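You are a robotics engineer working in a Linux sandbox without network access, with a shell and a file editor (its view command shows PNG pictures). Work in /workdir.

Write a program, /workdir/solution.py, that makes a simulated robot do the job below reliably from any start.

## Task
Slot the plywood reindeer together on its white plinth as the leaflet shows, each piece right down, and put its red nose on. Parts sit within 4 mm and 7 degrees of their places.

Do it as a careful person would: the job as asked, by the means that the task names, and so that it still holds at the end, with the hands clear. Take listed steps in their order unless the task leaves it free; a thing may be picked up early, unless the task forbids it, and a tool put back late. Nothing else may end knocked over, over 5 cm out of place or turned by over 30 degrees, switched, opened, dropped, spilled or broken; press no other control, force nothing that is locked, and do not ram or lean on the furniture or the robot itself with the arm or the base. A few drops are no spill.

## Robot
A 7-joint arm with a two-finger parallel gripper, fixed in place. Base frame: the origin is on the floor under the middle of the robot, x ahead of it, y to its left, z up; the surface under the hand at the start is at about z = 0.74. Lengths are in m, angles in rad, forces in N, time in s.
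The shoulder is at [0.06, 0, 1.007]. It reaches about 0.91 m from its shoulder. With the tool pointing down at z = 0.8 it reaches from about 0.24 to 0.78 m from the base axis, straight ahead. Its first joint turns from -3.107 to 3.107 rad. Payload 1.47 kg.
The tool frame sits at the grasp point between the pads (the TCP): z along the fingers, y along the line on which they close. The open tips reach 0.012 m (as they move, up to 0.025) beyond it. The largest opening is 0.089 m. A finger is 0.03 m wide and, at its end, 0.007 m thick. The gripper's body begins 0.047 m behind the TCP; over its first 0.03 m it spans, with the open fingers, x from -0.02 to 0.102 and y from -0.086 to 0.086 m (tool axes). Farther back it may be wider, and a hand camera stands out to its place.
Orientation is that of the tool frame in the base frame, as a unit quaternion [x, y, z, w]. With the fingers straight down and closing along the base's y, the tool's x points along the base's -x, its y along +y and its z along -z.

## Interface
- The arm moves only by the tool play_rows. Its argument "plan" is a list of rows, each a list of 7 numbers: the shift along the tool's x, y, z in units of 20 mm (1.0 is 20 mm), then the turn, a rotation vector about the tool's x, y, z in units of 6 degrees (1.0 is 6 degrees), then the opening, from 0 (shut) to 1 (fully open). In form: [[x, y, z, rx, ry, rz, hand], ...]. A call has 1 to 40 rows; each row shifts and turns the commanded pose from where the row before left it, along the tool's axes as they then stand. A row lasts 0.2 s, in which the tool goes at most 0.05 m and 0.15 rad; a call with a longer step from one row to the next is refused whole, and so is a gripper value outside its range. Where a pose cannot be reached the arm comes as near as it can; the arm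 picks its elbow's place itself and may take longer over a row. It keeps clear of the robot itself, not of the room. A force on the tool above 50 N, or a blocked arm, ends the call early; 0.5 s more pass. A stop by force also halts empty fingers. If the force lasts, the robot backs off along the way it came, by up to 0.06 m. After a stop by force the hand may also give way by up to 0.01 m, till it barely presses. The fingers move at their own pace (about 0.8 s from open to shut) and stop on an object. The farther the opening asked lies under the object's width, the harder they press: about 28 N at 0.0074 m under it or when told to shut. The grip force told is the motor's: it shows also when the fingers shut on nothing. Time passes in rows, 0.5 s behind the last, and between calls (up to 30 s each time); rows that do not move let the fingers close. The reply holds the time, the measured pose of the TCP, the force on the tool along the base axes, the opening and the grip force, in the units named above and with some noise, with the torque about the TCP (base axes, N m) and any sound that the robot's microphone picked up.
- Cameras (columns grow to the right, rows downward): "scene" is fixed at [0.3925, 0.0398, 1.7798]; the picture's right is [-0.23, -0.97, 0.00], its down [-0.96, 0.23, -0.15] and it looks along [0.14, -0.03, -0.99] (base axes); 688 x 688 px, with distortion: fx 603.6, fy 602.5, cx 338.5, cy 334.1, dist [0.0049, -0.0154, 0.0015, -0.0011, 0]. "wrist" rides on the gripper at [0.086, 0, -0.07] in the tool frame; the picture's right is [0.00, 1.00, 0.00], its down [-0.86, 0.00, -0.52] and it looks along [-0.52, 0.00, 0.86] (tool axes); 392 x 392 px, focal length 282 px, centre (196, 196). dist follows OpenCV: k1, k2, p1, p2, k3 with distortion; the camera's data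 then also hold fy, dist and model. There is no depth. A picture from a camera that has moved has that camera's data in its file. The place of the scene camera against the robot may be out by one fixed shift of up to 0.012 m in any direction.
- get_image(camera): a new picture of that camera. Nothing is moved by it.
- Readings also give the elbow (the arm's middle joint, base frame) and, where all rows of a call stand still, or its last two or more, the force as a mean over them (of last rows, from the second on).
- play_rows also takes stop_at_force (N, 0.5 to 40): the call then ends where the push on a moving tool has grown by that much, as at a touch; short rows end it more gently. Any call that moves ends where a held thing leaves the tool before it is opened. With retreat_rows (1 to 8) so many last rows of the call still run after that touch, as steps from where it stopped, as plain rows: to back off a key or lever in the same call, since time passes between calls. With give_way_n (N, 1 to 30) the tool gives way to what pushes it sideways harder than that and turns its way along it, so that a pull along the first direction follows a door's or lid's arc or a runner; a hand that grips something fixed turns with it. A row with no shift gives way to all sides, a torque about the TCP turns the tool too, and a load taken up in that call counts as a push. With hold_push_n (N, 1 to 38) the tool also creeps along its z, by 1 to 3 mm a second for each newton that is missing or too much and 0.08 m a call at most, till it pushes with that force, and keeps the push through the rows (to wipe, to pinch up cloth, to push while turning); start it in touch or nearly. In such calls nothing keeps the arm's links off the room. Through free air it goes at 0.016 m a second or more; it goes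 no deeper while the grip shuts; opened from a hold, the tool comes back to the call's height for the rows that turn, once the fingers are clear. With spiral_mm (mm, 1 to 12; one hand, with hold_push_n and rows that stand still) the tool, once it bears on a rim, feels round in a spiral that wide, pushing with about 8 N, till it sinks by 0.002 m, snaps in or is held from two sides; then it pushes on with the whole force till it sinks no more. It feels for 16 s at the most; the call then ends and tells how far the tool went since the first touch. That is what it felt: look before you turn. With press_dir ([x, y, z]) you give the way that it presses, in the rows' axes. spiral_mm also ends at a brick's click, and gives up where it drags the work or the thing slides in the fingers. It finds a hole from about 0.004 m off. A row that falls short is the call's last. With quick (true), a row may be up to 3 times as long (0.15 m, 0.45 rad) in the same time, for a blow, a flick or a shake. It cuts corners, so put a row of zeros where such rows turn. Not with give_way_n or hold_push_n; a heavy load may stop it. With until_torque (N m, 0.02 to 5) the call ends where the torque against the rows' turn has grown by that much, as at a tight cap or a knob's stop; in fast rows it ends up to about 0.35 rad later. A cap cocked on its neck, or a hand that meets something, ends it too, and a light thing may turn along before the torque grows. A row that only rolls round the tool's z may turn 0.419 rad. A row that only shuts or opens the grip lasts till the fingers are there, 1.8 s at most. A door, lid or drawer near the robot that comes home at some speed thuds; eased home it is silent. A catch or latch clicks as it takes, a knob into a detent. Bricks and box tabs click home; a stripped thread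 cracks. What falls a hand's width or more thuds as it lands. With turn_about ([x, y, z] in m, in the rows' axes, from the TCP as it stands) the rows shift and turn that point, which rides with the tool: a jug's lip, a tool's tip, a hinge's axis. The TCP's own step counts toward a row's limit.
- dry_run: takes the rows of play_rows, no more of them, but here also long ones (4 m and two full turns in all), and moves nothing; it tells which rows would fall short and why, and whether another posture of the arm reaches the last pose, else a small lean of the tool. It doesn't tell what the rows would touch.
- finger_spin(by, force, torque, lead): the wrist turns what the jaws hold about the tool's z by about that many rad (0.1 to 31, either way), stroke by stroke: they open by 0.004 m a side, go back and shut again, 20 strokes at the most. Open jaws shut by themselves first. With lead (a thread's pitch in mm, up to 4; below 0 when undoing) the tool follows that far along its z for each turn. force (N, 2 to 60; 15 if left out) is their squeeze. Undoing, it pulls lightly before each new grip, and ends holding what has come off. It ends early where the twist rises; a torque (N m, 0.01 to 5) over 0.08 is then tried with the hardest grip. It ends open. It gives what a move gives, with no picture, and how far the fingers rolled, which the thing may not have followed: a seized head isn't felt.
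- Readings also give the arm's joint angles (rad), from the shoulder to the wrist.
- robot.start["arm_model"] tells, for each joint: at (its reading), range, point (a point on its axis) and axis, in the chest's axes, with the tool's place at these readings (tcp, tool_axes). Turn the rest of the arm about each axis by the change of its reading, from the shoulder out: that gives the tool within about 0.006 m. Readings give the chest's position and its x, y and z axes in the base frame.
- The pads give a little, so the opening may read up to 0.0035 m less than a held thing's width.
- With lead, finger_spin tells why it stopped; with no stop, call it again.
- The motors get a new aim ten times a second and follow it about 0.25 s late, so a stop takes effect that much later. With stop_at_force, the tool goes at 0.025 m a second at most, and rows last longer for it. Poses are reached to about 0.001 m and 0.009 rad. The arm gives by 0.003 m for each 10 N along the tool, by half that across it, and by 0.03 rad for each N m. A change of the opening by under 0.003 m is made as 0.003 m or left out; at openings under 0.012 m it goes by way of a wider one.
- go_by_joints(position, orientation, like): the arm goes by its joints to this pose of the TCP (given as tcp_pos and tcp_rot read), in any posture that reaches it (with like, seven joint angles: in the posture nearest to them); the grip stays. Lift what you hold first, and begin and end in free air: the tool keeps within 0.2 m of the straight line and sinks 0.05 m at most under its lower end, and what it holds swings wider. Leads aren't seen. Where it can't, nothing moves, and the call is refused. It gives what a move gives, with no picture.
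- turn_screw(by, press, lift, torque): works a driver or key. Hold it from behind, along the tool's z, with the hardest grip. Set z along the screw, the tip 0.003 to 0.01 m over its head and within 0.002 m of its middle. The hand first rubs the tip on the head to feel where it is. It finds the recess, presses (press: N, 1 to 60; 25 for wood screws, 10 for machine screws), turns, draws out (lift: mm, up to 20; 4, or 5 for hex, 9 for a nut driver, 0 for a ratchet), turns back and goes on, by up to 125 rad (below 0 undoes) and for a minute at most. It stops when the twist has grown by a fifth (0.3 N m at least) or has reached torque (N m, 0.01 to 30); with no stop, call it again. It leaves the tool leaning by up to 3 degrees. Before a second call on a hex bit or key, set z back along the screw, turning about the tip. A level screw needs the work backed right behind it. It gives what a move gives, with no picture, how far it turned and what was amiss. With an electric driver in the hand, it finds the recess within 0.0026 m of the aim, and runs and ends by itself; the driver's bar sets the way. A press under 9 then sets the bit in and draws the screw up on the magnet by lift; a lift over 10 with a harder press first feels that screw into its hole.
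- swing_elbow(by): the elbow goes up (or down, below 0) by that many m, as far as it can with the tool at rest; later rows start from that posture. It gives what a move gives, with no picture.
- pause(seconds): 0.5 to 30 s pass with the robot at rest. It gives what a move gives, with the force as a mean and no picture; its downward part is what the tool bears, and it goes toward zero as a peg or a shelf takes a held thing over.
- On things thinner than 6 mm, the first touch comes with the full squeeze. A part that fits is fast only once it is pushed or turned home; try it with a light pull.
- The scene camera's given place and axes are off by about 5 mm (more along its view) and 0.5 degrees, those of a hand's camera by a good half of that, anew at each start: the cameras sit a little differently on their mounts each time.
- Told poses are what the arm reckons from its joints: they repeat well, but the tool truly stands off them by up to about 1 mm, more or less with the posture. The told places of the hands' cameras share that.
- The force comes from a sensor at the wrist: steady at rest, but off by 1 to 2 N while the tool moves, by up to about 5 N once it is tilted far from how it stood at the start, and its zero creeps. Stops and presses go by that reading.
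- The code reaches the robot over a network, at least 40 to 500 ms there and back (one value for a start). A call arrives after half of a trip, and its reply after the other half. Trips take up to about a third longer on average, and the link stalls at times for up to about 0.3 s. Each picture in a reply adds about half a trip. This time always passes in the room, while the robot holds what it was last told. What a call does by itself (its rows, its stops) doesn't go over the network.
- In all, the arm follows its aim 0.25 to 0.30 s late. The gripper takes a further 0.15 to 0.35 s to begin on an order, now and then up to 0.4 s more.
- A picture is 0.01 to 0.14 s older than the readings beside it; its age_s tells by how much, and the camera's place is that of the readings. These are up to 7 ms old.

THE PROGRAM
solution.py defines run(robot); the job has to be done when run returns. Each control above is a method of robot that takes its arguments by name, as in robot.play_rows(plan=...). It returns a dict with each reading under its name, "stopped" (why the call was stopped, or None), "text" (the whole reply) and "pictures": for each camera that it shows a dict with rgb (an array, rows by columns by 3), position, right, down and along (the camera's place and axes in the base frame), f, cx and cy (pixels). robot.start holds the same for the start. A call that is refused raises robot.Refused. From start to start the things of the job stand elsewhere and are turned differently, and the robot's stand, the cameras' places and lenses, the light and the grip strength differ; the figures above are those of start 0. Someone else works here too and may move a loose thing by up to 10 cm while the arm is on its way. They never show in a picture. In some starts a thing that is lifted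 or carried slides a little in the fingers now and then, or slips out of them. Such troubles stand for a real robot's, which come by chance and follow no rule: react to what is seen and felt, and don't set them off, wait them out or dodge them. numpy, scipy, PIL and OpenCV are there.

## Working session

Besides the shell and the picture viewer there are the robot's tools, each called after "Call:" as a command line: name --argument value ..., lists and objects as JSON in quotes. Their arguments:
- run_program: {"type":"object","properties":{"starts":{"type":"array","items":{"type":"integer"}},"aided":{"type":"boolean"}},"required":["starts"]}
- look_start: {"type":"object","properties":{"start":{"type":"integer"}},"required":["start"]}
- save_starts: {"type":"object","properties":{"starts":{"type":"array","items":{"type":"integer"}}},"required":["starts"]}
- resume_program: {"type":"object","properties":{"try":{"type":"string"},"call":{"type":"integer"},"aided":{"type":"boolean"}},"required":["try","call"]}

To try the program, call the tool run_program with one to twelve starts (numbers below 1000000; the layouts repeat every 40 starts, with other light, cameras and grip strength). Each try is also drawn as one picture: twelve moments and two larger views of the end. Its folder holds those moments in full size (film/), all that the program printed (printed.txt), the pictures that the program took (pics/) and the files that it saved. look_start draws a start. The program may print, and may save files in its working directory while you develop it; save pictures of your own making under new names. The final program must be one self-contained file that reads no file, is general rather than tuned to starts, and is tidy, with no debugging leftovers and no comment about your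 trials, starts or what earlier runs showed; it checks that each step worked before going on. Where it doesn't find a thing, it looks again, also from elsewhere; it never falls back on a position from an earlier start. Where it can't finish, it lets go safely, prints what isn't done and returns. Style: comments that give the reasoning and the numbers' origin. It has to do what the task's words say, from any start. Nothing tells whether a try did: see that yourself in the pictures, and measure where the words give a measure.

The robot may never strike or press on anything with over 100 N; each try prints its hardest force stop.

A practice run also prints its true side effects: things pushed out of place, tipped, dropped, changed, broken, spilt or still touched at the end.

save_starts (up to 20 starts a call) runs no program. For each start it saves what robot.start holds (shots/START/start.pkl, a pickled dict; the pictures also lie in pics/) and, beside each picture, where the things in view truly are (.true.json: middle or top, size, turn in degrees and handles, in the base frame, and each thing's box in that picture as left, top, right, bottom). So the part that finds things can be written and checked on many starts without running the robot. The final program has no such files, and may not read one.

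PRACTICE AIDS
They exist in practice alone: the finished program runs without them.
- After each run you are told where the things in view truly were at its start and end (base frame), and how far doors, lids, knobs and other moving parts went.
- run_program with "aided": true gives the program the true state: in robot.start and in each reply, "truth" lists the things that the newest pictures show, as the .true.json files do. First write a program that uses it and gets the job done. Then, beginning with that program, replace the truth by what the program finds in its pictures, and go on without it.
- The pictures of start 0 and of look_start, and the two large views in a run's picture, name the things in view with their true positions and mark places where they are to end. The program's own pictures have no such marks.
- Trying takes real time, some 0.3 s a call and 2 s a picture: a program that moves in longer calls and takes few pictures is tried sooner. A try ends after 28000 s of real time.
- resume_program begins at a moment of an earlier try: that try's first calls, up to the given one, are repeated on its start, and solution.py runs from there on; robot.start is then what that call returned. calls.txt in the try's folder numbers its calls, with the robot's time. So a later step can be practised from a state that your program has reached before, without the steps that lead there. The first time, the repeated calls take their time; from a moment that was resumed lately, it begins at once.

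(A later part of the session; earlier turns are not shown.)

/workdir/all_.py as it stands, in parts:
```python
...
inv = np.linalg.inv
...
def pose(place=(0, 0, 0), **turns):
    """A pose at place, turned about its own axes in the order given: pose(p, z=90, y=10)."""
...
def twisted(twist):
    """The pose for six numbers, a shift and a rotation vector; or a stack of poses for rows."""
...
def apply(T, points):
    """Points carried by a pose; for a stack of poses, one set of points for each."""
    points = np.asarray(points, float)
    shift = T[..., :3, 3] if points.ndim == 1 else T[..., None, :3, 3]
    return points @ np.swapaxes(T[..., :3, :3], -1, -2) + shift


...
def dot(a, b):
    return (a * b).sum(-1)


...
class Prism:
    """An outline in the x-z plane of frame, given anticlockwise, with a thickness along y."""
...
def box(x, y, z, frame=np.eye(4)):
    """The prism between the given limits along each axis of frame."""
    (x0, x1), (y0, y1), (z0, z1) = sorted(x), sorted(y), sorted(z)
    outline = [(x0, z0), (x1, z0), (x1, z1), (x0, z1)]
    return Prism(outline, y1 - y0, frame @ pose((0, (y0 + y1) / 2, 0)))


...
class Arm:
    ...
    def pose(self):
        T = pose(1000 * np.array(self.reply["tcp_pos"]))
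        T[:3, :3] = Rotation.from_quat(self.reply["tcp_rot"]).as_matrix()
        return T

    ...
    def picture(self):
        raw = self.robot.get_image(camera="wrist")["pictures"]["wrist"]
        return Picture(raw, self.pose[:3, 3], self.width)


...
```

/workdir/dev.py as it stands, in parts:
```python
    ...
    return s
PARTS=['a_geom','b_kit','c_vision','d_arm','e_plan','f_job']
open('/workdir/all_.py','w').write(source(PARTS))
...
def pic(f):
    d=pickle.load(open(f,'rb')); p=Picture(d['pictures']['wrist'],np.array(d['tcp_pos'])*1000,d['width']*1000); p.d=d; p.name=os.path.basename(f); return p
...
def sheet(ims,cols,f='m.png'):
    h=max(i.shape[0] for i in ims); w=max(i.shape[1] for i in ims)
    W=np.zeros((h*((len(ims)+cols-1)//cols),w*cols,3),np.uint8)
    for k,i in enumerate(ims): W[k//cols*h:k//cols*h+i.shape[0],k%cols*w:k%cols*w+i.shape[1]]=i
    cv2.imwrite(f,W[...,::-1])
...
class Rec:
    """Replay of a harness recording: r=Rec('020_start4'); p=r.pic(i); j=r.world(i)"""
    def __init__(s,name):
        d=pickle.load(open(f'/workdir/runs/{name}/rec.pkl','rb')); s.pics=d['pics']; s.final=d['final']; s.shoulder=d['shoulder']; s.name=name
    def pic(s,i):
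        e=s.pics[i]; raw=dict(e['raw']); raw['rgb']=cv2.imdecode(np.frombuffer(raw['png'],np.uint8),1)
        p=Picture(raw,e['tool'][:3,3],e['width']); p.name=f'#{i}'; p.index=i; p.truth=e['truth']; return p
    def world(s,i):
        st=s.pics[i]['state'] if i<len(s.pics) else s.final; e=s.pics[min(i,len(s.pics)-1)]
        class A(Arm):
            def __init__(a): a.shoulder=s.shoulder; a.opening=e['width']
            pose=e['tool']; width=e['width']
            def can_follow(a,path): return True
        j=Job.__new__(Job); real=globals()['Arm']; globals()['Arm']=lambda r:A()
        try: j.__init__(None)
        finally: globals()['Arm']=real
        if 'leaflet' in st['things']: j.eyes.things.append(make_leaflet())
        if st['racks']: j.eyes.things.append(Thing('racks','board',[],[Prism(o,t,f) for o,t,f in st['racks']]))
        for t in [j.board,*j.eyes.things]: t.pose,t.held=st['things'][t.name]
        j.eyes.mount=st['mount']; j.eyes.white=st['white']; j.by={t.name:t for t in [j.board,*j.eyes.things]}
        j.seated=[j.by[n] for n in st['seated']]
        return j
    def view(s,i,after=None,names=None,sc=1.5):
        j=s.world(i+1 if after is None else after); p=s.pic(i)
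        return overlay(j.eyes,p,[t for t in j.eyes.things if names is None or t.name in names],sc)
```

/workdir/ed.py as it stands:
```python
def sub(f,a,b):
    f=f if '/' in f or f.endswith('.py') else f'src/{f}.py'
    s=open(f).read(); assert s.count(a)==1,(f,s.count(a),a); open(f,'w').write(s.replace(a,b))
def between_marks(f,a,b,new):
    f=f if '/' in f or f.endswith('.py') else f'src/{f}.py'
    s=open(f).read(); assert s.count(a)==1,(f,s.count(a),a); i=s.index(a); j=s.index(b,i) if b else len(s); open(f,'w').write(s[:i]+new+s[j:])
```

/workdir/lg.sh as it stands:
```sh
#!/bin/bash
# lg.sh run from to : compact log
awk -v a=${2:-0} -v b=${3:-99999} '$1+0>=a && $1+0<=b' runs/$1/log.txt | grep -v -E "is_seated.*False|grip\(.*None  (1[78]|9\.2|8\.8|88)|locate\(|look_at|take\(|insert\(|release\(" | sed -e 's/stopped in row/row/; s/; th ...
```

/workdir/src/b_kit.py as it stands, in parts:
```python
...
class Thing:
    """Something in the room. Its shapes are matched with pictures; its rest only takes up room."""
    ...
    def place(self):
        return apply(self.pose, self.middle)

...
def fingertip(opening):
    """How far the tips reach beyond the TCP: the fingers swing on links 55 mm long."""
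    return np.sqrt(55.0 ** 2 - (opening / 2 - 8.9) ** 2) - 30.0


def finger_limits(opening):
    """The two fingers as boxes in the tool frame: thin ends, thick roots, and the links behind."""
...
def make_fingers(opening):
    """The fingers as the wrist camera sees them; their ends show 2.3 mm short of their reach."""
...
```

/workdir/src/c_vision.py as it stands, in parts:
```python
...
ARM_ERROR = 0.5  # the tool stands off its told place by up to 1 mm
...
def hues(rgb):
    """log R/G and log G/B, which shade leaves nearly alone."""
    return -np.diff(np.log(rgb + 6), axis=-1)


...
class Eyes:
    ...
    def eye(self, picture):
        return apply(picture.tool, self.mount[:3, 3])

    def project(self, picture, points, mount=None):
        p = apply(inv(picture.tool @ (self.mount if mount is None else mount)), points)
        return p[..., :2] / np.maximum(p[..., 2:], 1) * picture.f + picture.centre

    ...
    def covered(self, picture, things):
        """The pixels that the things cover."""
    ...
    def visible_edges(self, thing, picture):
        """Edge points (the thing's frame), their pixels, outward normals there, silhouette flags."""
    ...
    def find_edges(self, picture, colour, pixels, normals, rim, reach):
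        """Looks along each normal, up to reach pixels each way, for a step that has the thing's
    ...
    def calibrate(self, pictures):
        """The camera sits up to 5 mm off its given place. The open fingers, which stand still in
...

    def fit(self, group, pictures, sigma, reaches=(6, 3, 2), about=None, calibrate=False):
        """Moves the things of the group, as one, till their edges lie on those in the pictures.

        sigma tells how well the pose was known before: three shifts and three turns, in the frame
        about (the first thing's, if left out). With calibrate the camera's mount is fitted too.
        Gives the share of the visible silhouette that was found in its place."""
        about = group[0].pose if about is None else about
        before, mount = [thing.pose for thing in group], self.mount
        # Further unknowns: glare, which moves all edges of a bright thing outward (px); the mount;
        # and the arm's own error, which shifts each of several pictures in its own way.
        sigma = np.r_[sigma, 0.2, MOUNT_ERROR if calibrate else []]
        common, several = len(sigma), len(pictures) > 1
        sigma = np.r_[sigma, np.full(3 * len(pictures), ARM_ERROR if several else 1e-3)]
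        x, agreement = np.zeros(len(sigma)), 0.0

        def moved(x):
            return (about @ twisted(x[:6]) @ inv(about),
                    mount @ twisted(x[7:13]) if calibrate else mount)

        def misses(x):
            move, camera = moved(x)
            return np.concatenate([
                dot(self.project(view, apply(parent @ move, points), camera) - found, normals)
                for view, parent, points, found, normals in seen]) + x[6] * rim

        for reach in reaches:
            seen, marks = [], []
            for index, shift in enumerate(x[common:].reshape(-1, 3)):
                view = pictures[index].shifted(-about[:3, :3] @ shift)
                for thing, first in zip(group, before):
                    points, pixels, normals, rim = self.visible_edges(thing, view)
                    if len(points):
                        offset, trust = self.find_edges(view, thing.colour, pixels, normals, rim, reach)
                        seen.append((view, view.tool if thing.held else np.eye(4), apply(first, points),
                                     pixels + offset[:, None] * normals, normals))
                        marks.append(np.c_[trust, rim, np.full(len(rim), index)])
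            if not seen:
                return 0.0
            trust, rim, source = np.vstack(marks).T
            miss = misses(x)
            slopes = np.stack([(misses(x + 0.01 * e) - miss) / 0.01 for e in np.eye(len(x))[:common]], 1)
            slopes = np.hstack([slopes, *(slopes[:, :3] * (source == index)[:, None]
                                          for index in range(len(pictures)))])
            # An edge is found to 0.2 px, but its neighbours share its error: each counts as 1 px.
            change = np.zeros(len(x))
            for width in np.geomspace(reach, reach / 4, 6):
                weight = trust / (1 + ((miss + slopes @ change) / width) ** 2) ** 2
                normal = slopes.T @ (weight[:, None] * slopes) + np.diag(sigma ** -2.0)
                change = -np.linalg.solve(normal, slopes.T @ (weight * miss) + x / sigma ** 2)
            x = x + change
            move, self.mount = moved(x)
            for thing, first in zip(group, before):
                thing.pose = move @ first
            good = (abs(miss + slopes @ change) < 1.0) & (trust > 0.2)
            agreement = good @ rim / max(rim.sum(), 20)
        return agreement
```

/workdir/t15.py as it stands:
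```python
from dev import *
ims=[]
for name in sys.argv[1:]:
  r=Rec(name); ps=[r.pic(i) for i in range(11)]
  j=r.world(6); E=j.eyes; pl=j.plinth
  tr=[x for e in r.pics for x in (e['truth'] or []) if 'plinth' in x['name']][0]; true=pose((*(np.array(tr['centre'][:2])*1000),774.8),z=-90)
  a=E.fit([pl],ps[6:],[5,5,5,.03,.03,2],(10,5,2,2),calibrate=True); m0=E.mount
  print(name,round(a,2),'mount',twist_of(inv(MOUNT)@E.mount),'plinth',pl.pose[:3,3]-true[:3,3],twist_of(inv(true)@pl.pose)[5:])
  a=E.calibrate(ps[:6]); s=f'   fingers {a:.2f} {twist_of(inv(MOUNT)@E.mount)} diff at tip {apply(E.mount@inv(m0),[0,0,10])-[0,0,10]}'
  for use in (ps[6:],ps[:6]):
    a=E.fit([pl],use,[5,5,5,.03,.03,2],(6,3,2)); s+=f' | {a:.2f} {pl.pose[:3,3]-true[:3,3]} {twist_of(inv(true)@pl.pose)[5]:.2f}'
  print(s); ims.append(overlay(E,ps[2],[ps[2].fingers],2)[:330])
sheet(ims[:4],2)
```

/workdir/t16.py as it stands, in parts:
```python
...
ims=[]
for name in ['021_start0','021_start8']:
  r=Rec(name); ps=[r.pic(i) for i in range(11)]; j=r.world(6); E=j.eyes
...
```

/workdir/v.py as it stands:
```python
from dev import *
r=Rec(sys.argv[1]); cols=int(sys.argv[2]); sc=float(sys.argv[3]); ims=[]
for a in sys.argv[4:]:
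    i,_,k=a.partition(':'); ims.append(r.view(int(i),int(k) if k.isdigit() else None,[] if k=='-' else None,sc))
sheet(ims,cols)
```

View /workdir/m.png

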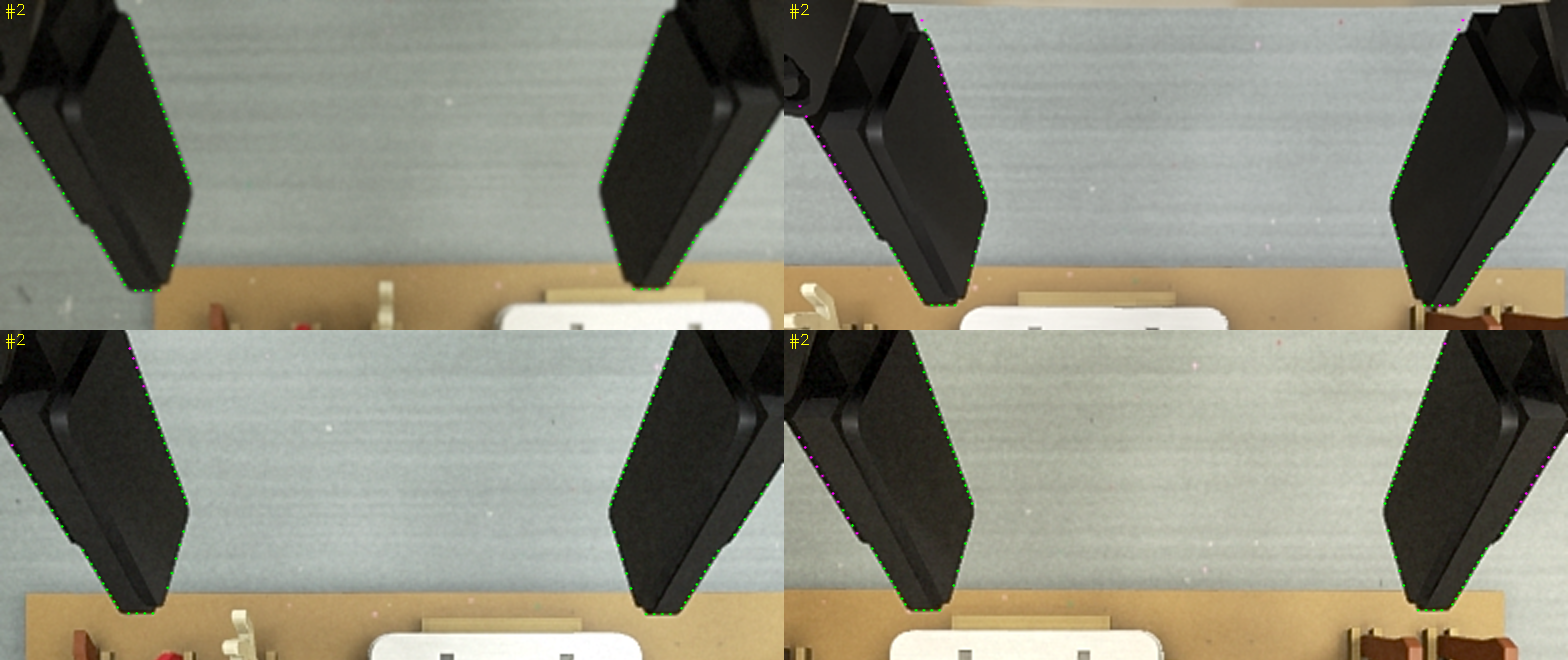

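```bash
cd /workdir; cat > t17.py <<'E'
from dev import *
from scipy.optimize import minimize
data=[]
for name in ['021_start21','021_start8','021_start0','021_start1','021_start2','021_start3','020_start4']:
  r=Rec(name); ps=[r.pic(i) for i in range(11)]
  j=r.world(6); E=j.eyes; pl=j.plinth
  tr=[x for e in r.pics for x in (e['truth'] or []) if 'plinth' in x['name']][0]
  pl.pose=pose((*pl.pose[:2,3],774.8),z=-90)
  E.fit([pl],ps[6:],[5,5,0.05,.03,.03,0.02],(10,5,2,2),calibrate=True)
  p=ps[0]; p.rgb=np.mean([q.rgb for q in ps[:6]],0); data.append((E,p))
def mk(v):
    near,far,tip,t1,t2,step=v
    profile=np.array([(0,-36),(t2,-36),(t2,step),(t1,step),(t1,0),(0,0)])+(44.4,tip)
    f=Thing('fingers','black',[Prism(profile,near+far,pose(((near-far)/2,0,0),z=s),bevel=0,creases=False) for s in (-90,90)],[box(*l) for l in finger_limits(88.8)[4:]]); f.pose=np.eye(4); f.held=True; return f
def rep(v):
  for E,p in data:
    f=p.fingers=mk(v); pts,px,n,rim=E.visible_edges(f,p); off,tr=E.find_edges(p,'black',px,n,rim,4)
    y=abs(pts[:,1])-44.4; z=pts[:,2]-v[2]; x=pts[:,0]
    g={'far':(y<.01)&(x<-v[1]+.01),'tipin':(y<.01)&(z>-.01),'tipnear':(z>-.01)&(y>.01),'out1':(abs(y-v[3])<.01)&(z<-.01),'out2':(abs(y-v[4])<.01)&(z>-35)}
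    print({k:round(float(np.median(off[m])),2) for k,m in g.items()})
rep([14.4,14.4,9.7,7.3,8.3,-16.7]); print(); rep([15,14.2,9.5,7.4,8.4,-16.7])
E
python3 t17.py
```

```text
{'far': -1.12, 'tipin': -1.63, 'tipnear': -0.35, 'out1': 1.99, 'out2': 2.72}
{'far': -0.46, 'tipin': -0.1, 'tipnear': 1.95, 'out1': 2.44, 'out2': 2.82}
{'far': -0.42, 'tipin': 0.13, 'tipnear': 1.81, 'out1': 2.45, 'out2': 2.87}
{'far': -0.36, 'tipin': 0.07, 'tipnear': 1.75, 'out1': 2.14, 'out2': 3.01}
{'far': -0.33, 'tipin': -0.0, 'tipnear': 1.75, 'out1': 1.98, 'out2': 3.06}
{'far': -0.69, 'tipin': 0.23, 'tipnear': 2.58, 'out1': 2.67, 'out2': 2.51}
{'far': -0.34, 'tipin': -0.83, 'tipnear': 0.66, 'out1': 2.38, 'out2': 2.93}

{'far': -0.96, 'tipin': -1.4, 'tipnear': -1.06, 'out1': 0.7, 'out2': 1.22}
{'far': -0.22, 'tipin': 0.11, 'tipnear': 1.08, 'out1': 1.21, 'out2': 1.49}
{'far': -0.22, 'tipin': 0.37, 'tipnear': 0.97, 'out1': 1.17, 'out2': 1.32}
{'far': -0.11, 'tipin': 0.34, 'tipnear': 0.96, 'out1': 0.93, 'out2': 1.54}
{'far': -0.08, 'tipin': 0.28, 'tipnear': 0.91, 'out1': 0.7, 'out2': 1.7}
{'far': -0.47, 'tipin': 0.51, 'tipnear': 1.72, 'out1': 1.3, 'out2': 0.88}
{'far': -0.09, 'tipin': -0.59, 'tipnear': -0.16, 'out1': 1.13, 'out2': 1.59}
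```

```bash
cd /workdir; python3 - <<'E'
from ed import *
between_marks('b_kit','def make_fingers',None,'''def make_fingers(opening):
    """The fingers as a calibrated wrist camera sees them; their ends show 2.5 mm short of their
    reach, and their side toward the camera is a little wider than the pads."""
    profile = np.array([(0, -37), (8.6, -37), (8.6, -16.7), (7.5, -16.7), (7.5, 0), (0, 0)])
    profile += (opening / 2, fingertip(opening) - 2.5)
    ends = [Prism(profile, 29.4, pose((0.6, 0, 0), z=side), bevel=0, creases=False) for side in (-90, 90)]
    roots = [box(x, y, (z[0], min(z[1], profile[0, 1] + 2))) for x, y, z in finger_limits(opening)[2:]]
    fingers = Thing("fingers", "black", ends, roots)
    fingers.pose, fingers.held = np.eye(4), True
    return fingers
''')
E
python3 t15.py 021_start{21,8,0,1,2,3} 020_start4 | grep fingers
```

```text
   fingers 0.99 [ 0.66 -0.12 -4.24 -0.01  0.09  0.13] diff at tip [-0.08  0.12 -0.06] | 0.98 [-0.62 -0.44 -1.17] -0.17 | 0.98 [-0.81 -0.62 -2.17] -0.12
   fingers 1.00 [ 2.47  2.64 -5.54 -0.05  0.09 -0.08] diff at tip [-0.19  0.02 -0.54] | 0.97 [ 0.04 -0.28  0.14] -0.03 | 0.98 [-0.89 -0.63 -0.48] -0.03
   fingers 1.00 [ 1.33 -0.55 -0.19 -0.02  0.02 -0.1 ] diff at tip [-0.15  0.14  0.43] | 0.97 [0.29 0.01 0.19] 0.06 | 0.97 [-0.71 -0.29  0.85] 0.02
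   fingers 1.00 [ 0.52 -1.66 -3.38  0.07  0.01 -0.  ] diff at tip [-0.16 -0.14 -0.22] | 0.98 [-0.06 -0.23  0.22] -0.02 | 0.97 [-1.43 -0.09 -0.9 ] -0.01
   fingers 1.00 [ 1.75 -1.97 -1.99  0.04  0.14  0.14] diff at tip [-0.01  0.    0.19] | 0.98 [ 0.65 -0.21  0.06] 0.21 | 0.95 [ 1.1  -1.15 -0.12] 0.21
   fingers 1.00 [ 0.57  0.63  2.31 -0.04 -0.03 -0.06] diff at tip [-0.32  0.07  0.58] | 0.98 [0.12 0.34 0.58] 0.08 | 0.99 [-1.44 -0.14  0.44] 0.07
   fingers 1.00 [ 2.74  2.16 -4.23 -0.03  0.11  0.09] diff at tip [-0.18  0.04  0.34] | 0.97 [-0.   -1.22 -0.51] 0.21 | 0.95 [-1.01 -2.67 -1.12] 0.12
```

```bash
cd /workdir; python3 - <<'E'
from ed import *
sub('c_vision','reaches=(6, 3, 2), about=None, calibrate=False):','reaches=(6, 3, 2), about=None):')
sub('c_vision','''        about (the first thing's, if left out). With calibrate the camera's mount is fitted too.
        Gives the share of the visible silhouette that was found in its place."""''','''        about (the first thing's, if left out). Gives the share of the visible silhouette that was
        found in its place."""''')
between_marks('c_vision','        before, mount = [thing.pose','        for reach in reaches:','''        before = [thing.pose for thing in group]
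        # Further unknowns: glare, which moves all edges of a bright thing outward (px), and the
        # arm's own error, which shifts each of several pictures in its own way.
        sigma = np.r_[sigma, 0.2, np.full(3 * len(pictures), ARM_ERROR if len(pictures) > 1 else 1e-3)]
        x, agreement = np.zeros(len(sigma)), 0.0

        def misses(x):
            move = about @ twisted(x[:6]) @ inv(about)
            return np.concatenate([dot(self.project(view, apply(parent @ move, points)) - found, normals)
                                   for view, parent, points, found, normals in seen]) + x[6] * rim

''')
sub('c_vision','x[common:].reshape','x[7:].reshape')
sub('c_vision','np.eye(len(x))[:common]','np.eye(len(x))[:7]')
sub('c_vision','''            move, self.mount = moved(x)
            for thing, first in zip(group, before):
                thing.pose = move @ first''','''            for thing, first in zip(group, before):
                thing.pose = about @ twisted(x[:6]) @ inv(about) @ first''')
sub('c_vision','''    def project(self, picture, points, mount=None):
        p = apply(inv(picture.tool @ (self.mount if mount is None else mount)), points)''','''    def project(self, picture, points):
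        p = apply(inv(picture.tool @ self.mount), points)''')
E
./lg.sh 021_start2 0 60 | grep -E "antlers"; ./lg.sh 021_start2 300 500 | grep -E "antlers"; python3 v.py 021_start2 3 1.5 $(python3 - <<'E'
print('2:11 3:11 48:- 49:- 50:- 51:-')
E
)
```

```text
 18.6 c13 search(antlers, [#0 #1 #2 #3 #4 #5]) -> 0.61 (1.8s) antlers: [594.4 530.9 918.5] yaw-126.3 tilt73.1 err[ 27.4 760.9 124.5] T:yaw-90.0 tilt0
 49.3 c23 fit antlers [#0 #1 #2 #3 #4 #5] 0.57 moved[-0.2 -1.3 -0.7 -0. 0. -0.1] 
 322.9 c152 fit antlers [#47 #48] 0.06 moved[ 1.5 1.7 0. 4.7 3.3 -1.1] 
 322.9 c152 search(antlers, [#47 #48]) -> 0.11 (1.0s) antlers: [499. 524.6 882.4] yaw133.6 tilt90.0 err[-68. 754.6 88.4] T:yaw-90.0 tilt0
 341.6 c164 search(antlers, [#49 #50 #51 #52 #53 #54]) -> 0.65 (1.9s) antlers: [ 567.8 -230.6 795.3] yaw0.2 tilt0.2 err[ 0.8 -0.6 1.3] T:yaw-90.0 tilt0
 352.7 c168 fit antlers [#55 #56] 0.30 moved[-0.4 -0.1 -0.5 -0.3 -0.1 -0. ] 
 352.7 c168 search(antlers, [#55 #56]) -> 0.70 antlers: [ 589.9 -129.8 758.7] yaw-118.6 tilt105.0 err[ 22.9 100.2 -35.3] T:yaw-90.0 tilt0
 361.8 c172 fit antlers [#57 #58] 0.43 moved[-2.3 3.5 -3.9 -0.4 -2.7 1.7] 
 361.8 c172 search(antlers, [#57 #58]) -> 0.62 antlers: [ 591.3 -132.8 743.3] yaw-145.2 tilt119.0 err[ 24.3 97.2 -50.7] T:yaw-90.0 tilt0
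 369.8 c176 fit antlers [#59 #60] 0.16 moved[-1.5 3.5 -2.7 -0.2 1.8 0.4] 
 369.8 c176 search(antlers, [#59 #60]) -> 0.09 antlers: [ 558.9 -149.4 886.1] yaw-80.8 tilt92.0 err[-8.1 80.6 92.1] T:yaw-90.0 tilt0
 389.3 c188 search(antlers, [#61 #62 #63 #64 #65 #66]) -> 0.61 (2.0s) antlers: [ 568.1 -230.4 800.4] yaw0.3 tilt0.3 err[ 1.1 -0.4 6.4] T:yaw-90.0 tilt0
 403.4 c192 fit antlers [#67 #68] 0.28 moved[-0.9 -0.3 -5.4 -0.3 -0.1 0.1] 
 403.4 c192 search(antlers, [#67 #68]) -> 0.81 antlers: [ 581.6 -132.3 759.4] yaw-107.5 tilt99.0 err[ 14.6 97.7 -34.6] T:yaw-90.0 tilt0
 413.2 c196 fit antlers [#69 #70] 0.38 moved[ 0.4 1. 2.2 0.9 -1.1 2.6] 
 413.2 c196 search(antlers, [#69 #70]) -> 0.55 antlers: [ 588.9 -128.4 741.3] yaw-50.7 tilt111.1 err[ 21.9 101.6 -52.7] T:yaw-90.0 tilt0
 425.5 c200 fit antlers [#71 #72] 0.25 moved[2.1 0.9 0.9 2.5 3. 5.8] 
 425.5 c200 search(antlers, [#71 #72]) -> 0.22 antlers: [ 558.8 -153.7 895.3] yaw63.5 tilt90.5 err[ -8.2 76.3 101.3] T:yaw-90.0 tilt0
 425.5 c200 locate RAISED GiveUp('the antlers could not be found')
```

View /workdir/m.png

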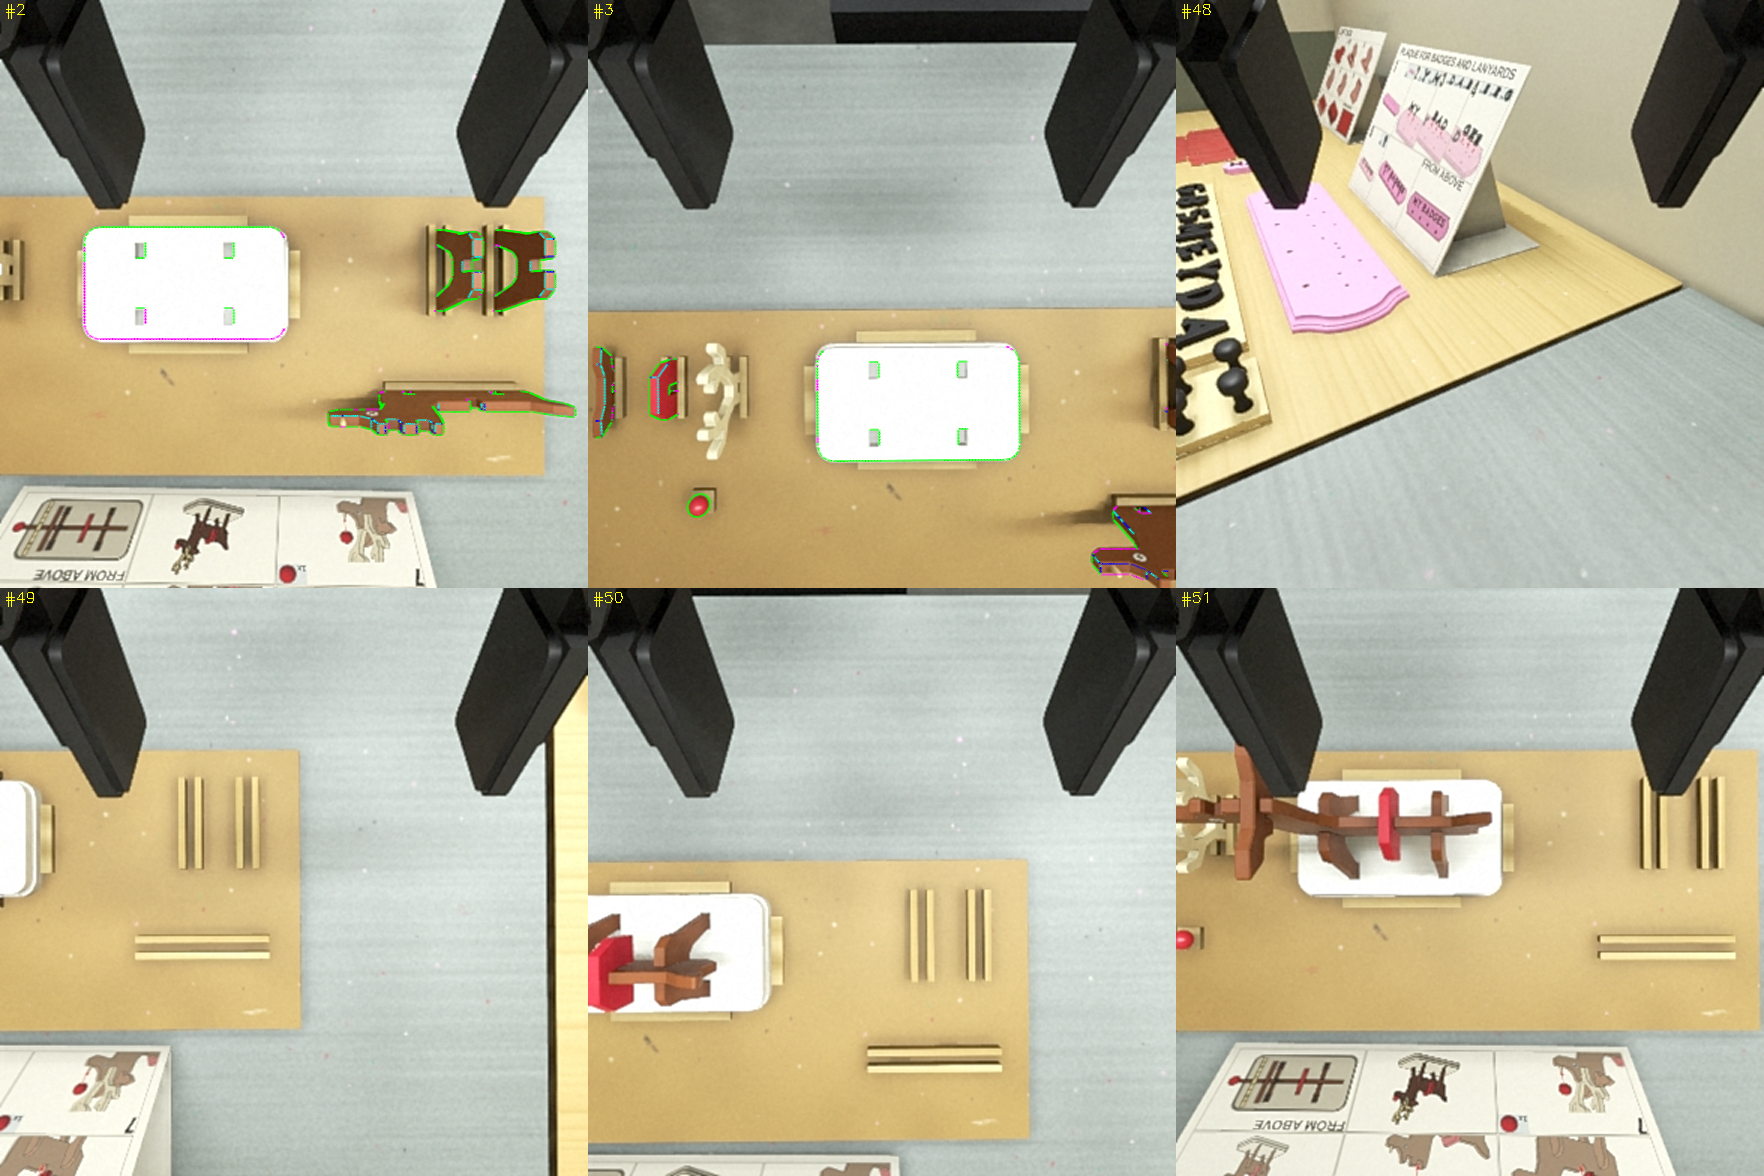

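```bash
cd /workdir; cat > t18.py <<'E'
from dev import *
ims=[]; 
for name in sys.argv[1:]:
  r=Rec(name); j=r.world(11); E=j.eyes; E.calibrate([r.pic(i) for i in range(6)])
  tr=[x for e in r.pics for x in (e['truth'] or []) if 'plinth' in x['name']][0]; px,py=np.array(tr['centre'][:2])*1000
  mount=E.mount; S={k:[] for k in ('antlers','board','plinth','table','racks')}
  for i in range(len(r.pics)):
    if i<11: j=r.world(11)
    else: j=r.world(i+1)
    E=j.eyes; E.mount=mount; p=r.pic(i); a=j.by['antlers']
    t=[x for x in p.truth or [] if 'antlers' in x['name']]
    if not t: continue
    if abs(t[0]['centre'][2]-0.794)<0.002: a.pose=pose((px-15,py-190,749)); a.held=False
    elif not r.pics[i]['state']['things']['antlers'][1] and a.held: continue
    if a.pose is None: continue
    E.fit([a],[p],[1,1,1,.3,.3,.3],(3,2))
    er=lambda m,k=3:cv2.erode(m,np.ones((k,k),np.uint8))>0
    oth=cv2.dilate(E.covered(p,[p.fingers,*[q for q in j.pieces if q.pose is not None and q is not a]]),np.ones((9,9),np.uint8))>0
    am=E.covered(p,[a]); al=cv2.dilate(E.covered(p,[a,j.plinth,j.by['racks'],j.by['leaflet']]),np.ones((15,15),np.uint8))>0
    sm=cv2.GaussianBlur(p.rgb,(0,0),0.6); ad=cv2.dilate(am,np.ones((7,7),np.uint8))>0
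    tb=Thing('t',None,[box((-500,500),(-380,-170),(-10,-9))]); tb.pose=j.board.pose
    for k,m in (('antlers',er(am)),('board',er(E.covered(p,[j.board]),9)&~al),('plinth',er(E.covered(p,[j.plinth]),5)&~ad),('table',er(E.covered(p,[tb]),9)&~al),('racks',er(E.covered(p,[j.by['racks']]))&~ad)):
        v=sm[m&~oth]; S[k].append(v[np.random.permutation(len(v))[:1500]])
  im=np.zeros((440,880,3),np.uint8)
  for k,c in (('board',(255,160,0)),('racks',(255,0,0)),('table',(0,120,255)),('plinth',(255,255,255)),('antlers',(0,255,0))):
    v=np.vstack(S[k]); v=v[np.random.permutation(len(v))[:4000]]; h=hues(v)-E.white
    for (a,b),l in zip(h,v.max(1)):
        x,y=int((a+.15)*800),int(439-(b+.2)*440)
        if 0<=x<440 and 0<=y<440: im[y,x]=c
        x=440+int(l*1.7)
        if 0<=y<440: im[y,x]=c
  for b in np.arange(-.2,.8,.1): y=int(439-(b+.2)*440); im[y,::4]=90; cv2.putText(im,f'{b:.1f}',(0,y),0,.35,(255,255,0))
  for a in np.arange(-.1,.4,.1): x=int((a+.15)*800); im[::4,x]=90; cv2.putText(im,f'{a:.1f}',(x,435),0,.35,(255,255,0))
  for l in range(0,256,50): im[::4,440+int(l*1.7)]=90
  cv2.putText(im,name+str(E.white),(40,14),0,.5,(255,255,0)); ims.append(im)
sheet(ims,2)
E
python3 t18.py 021_start{21,8,0,1,2} 020_start4
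```

```text
(no output)
```

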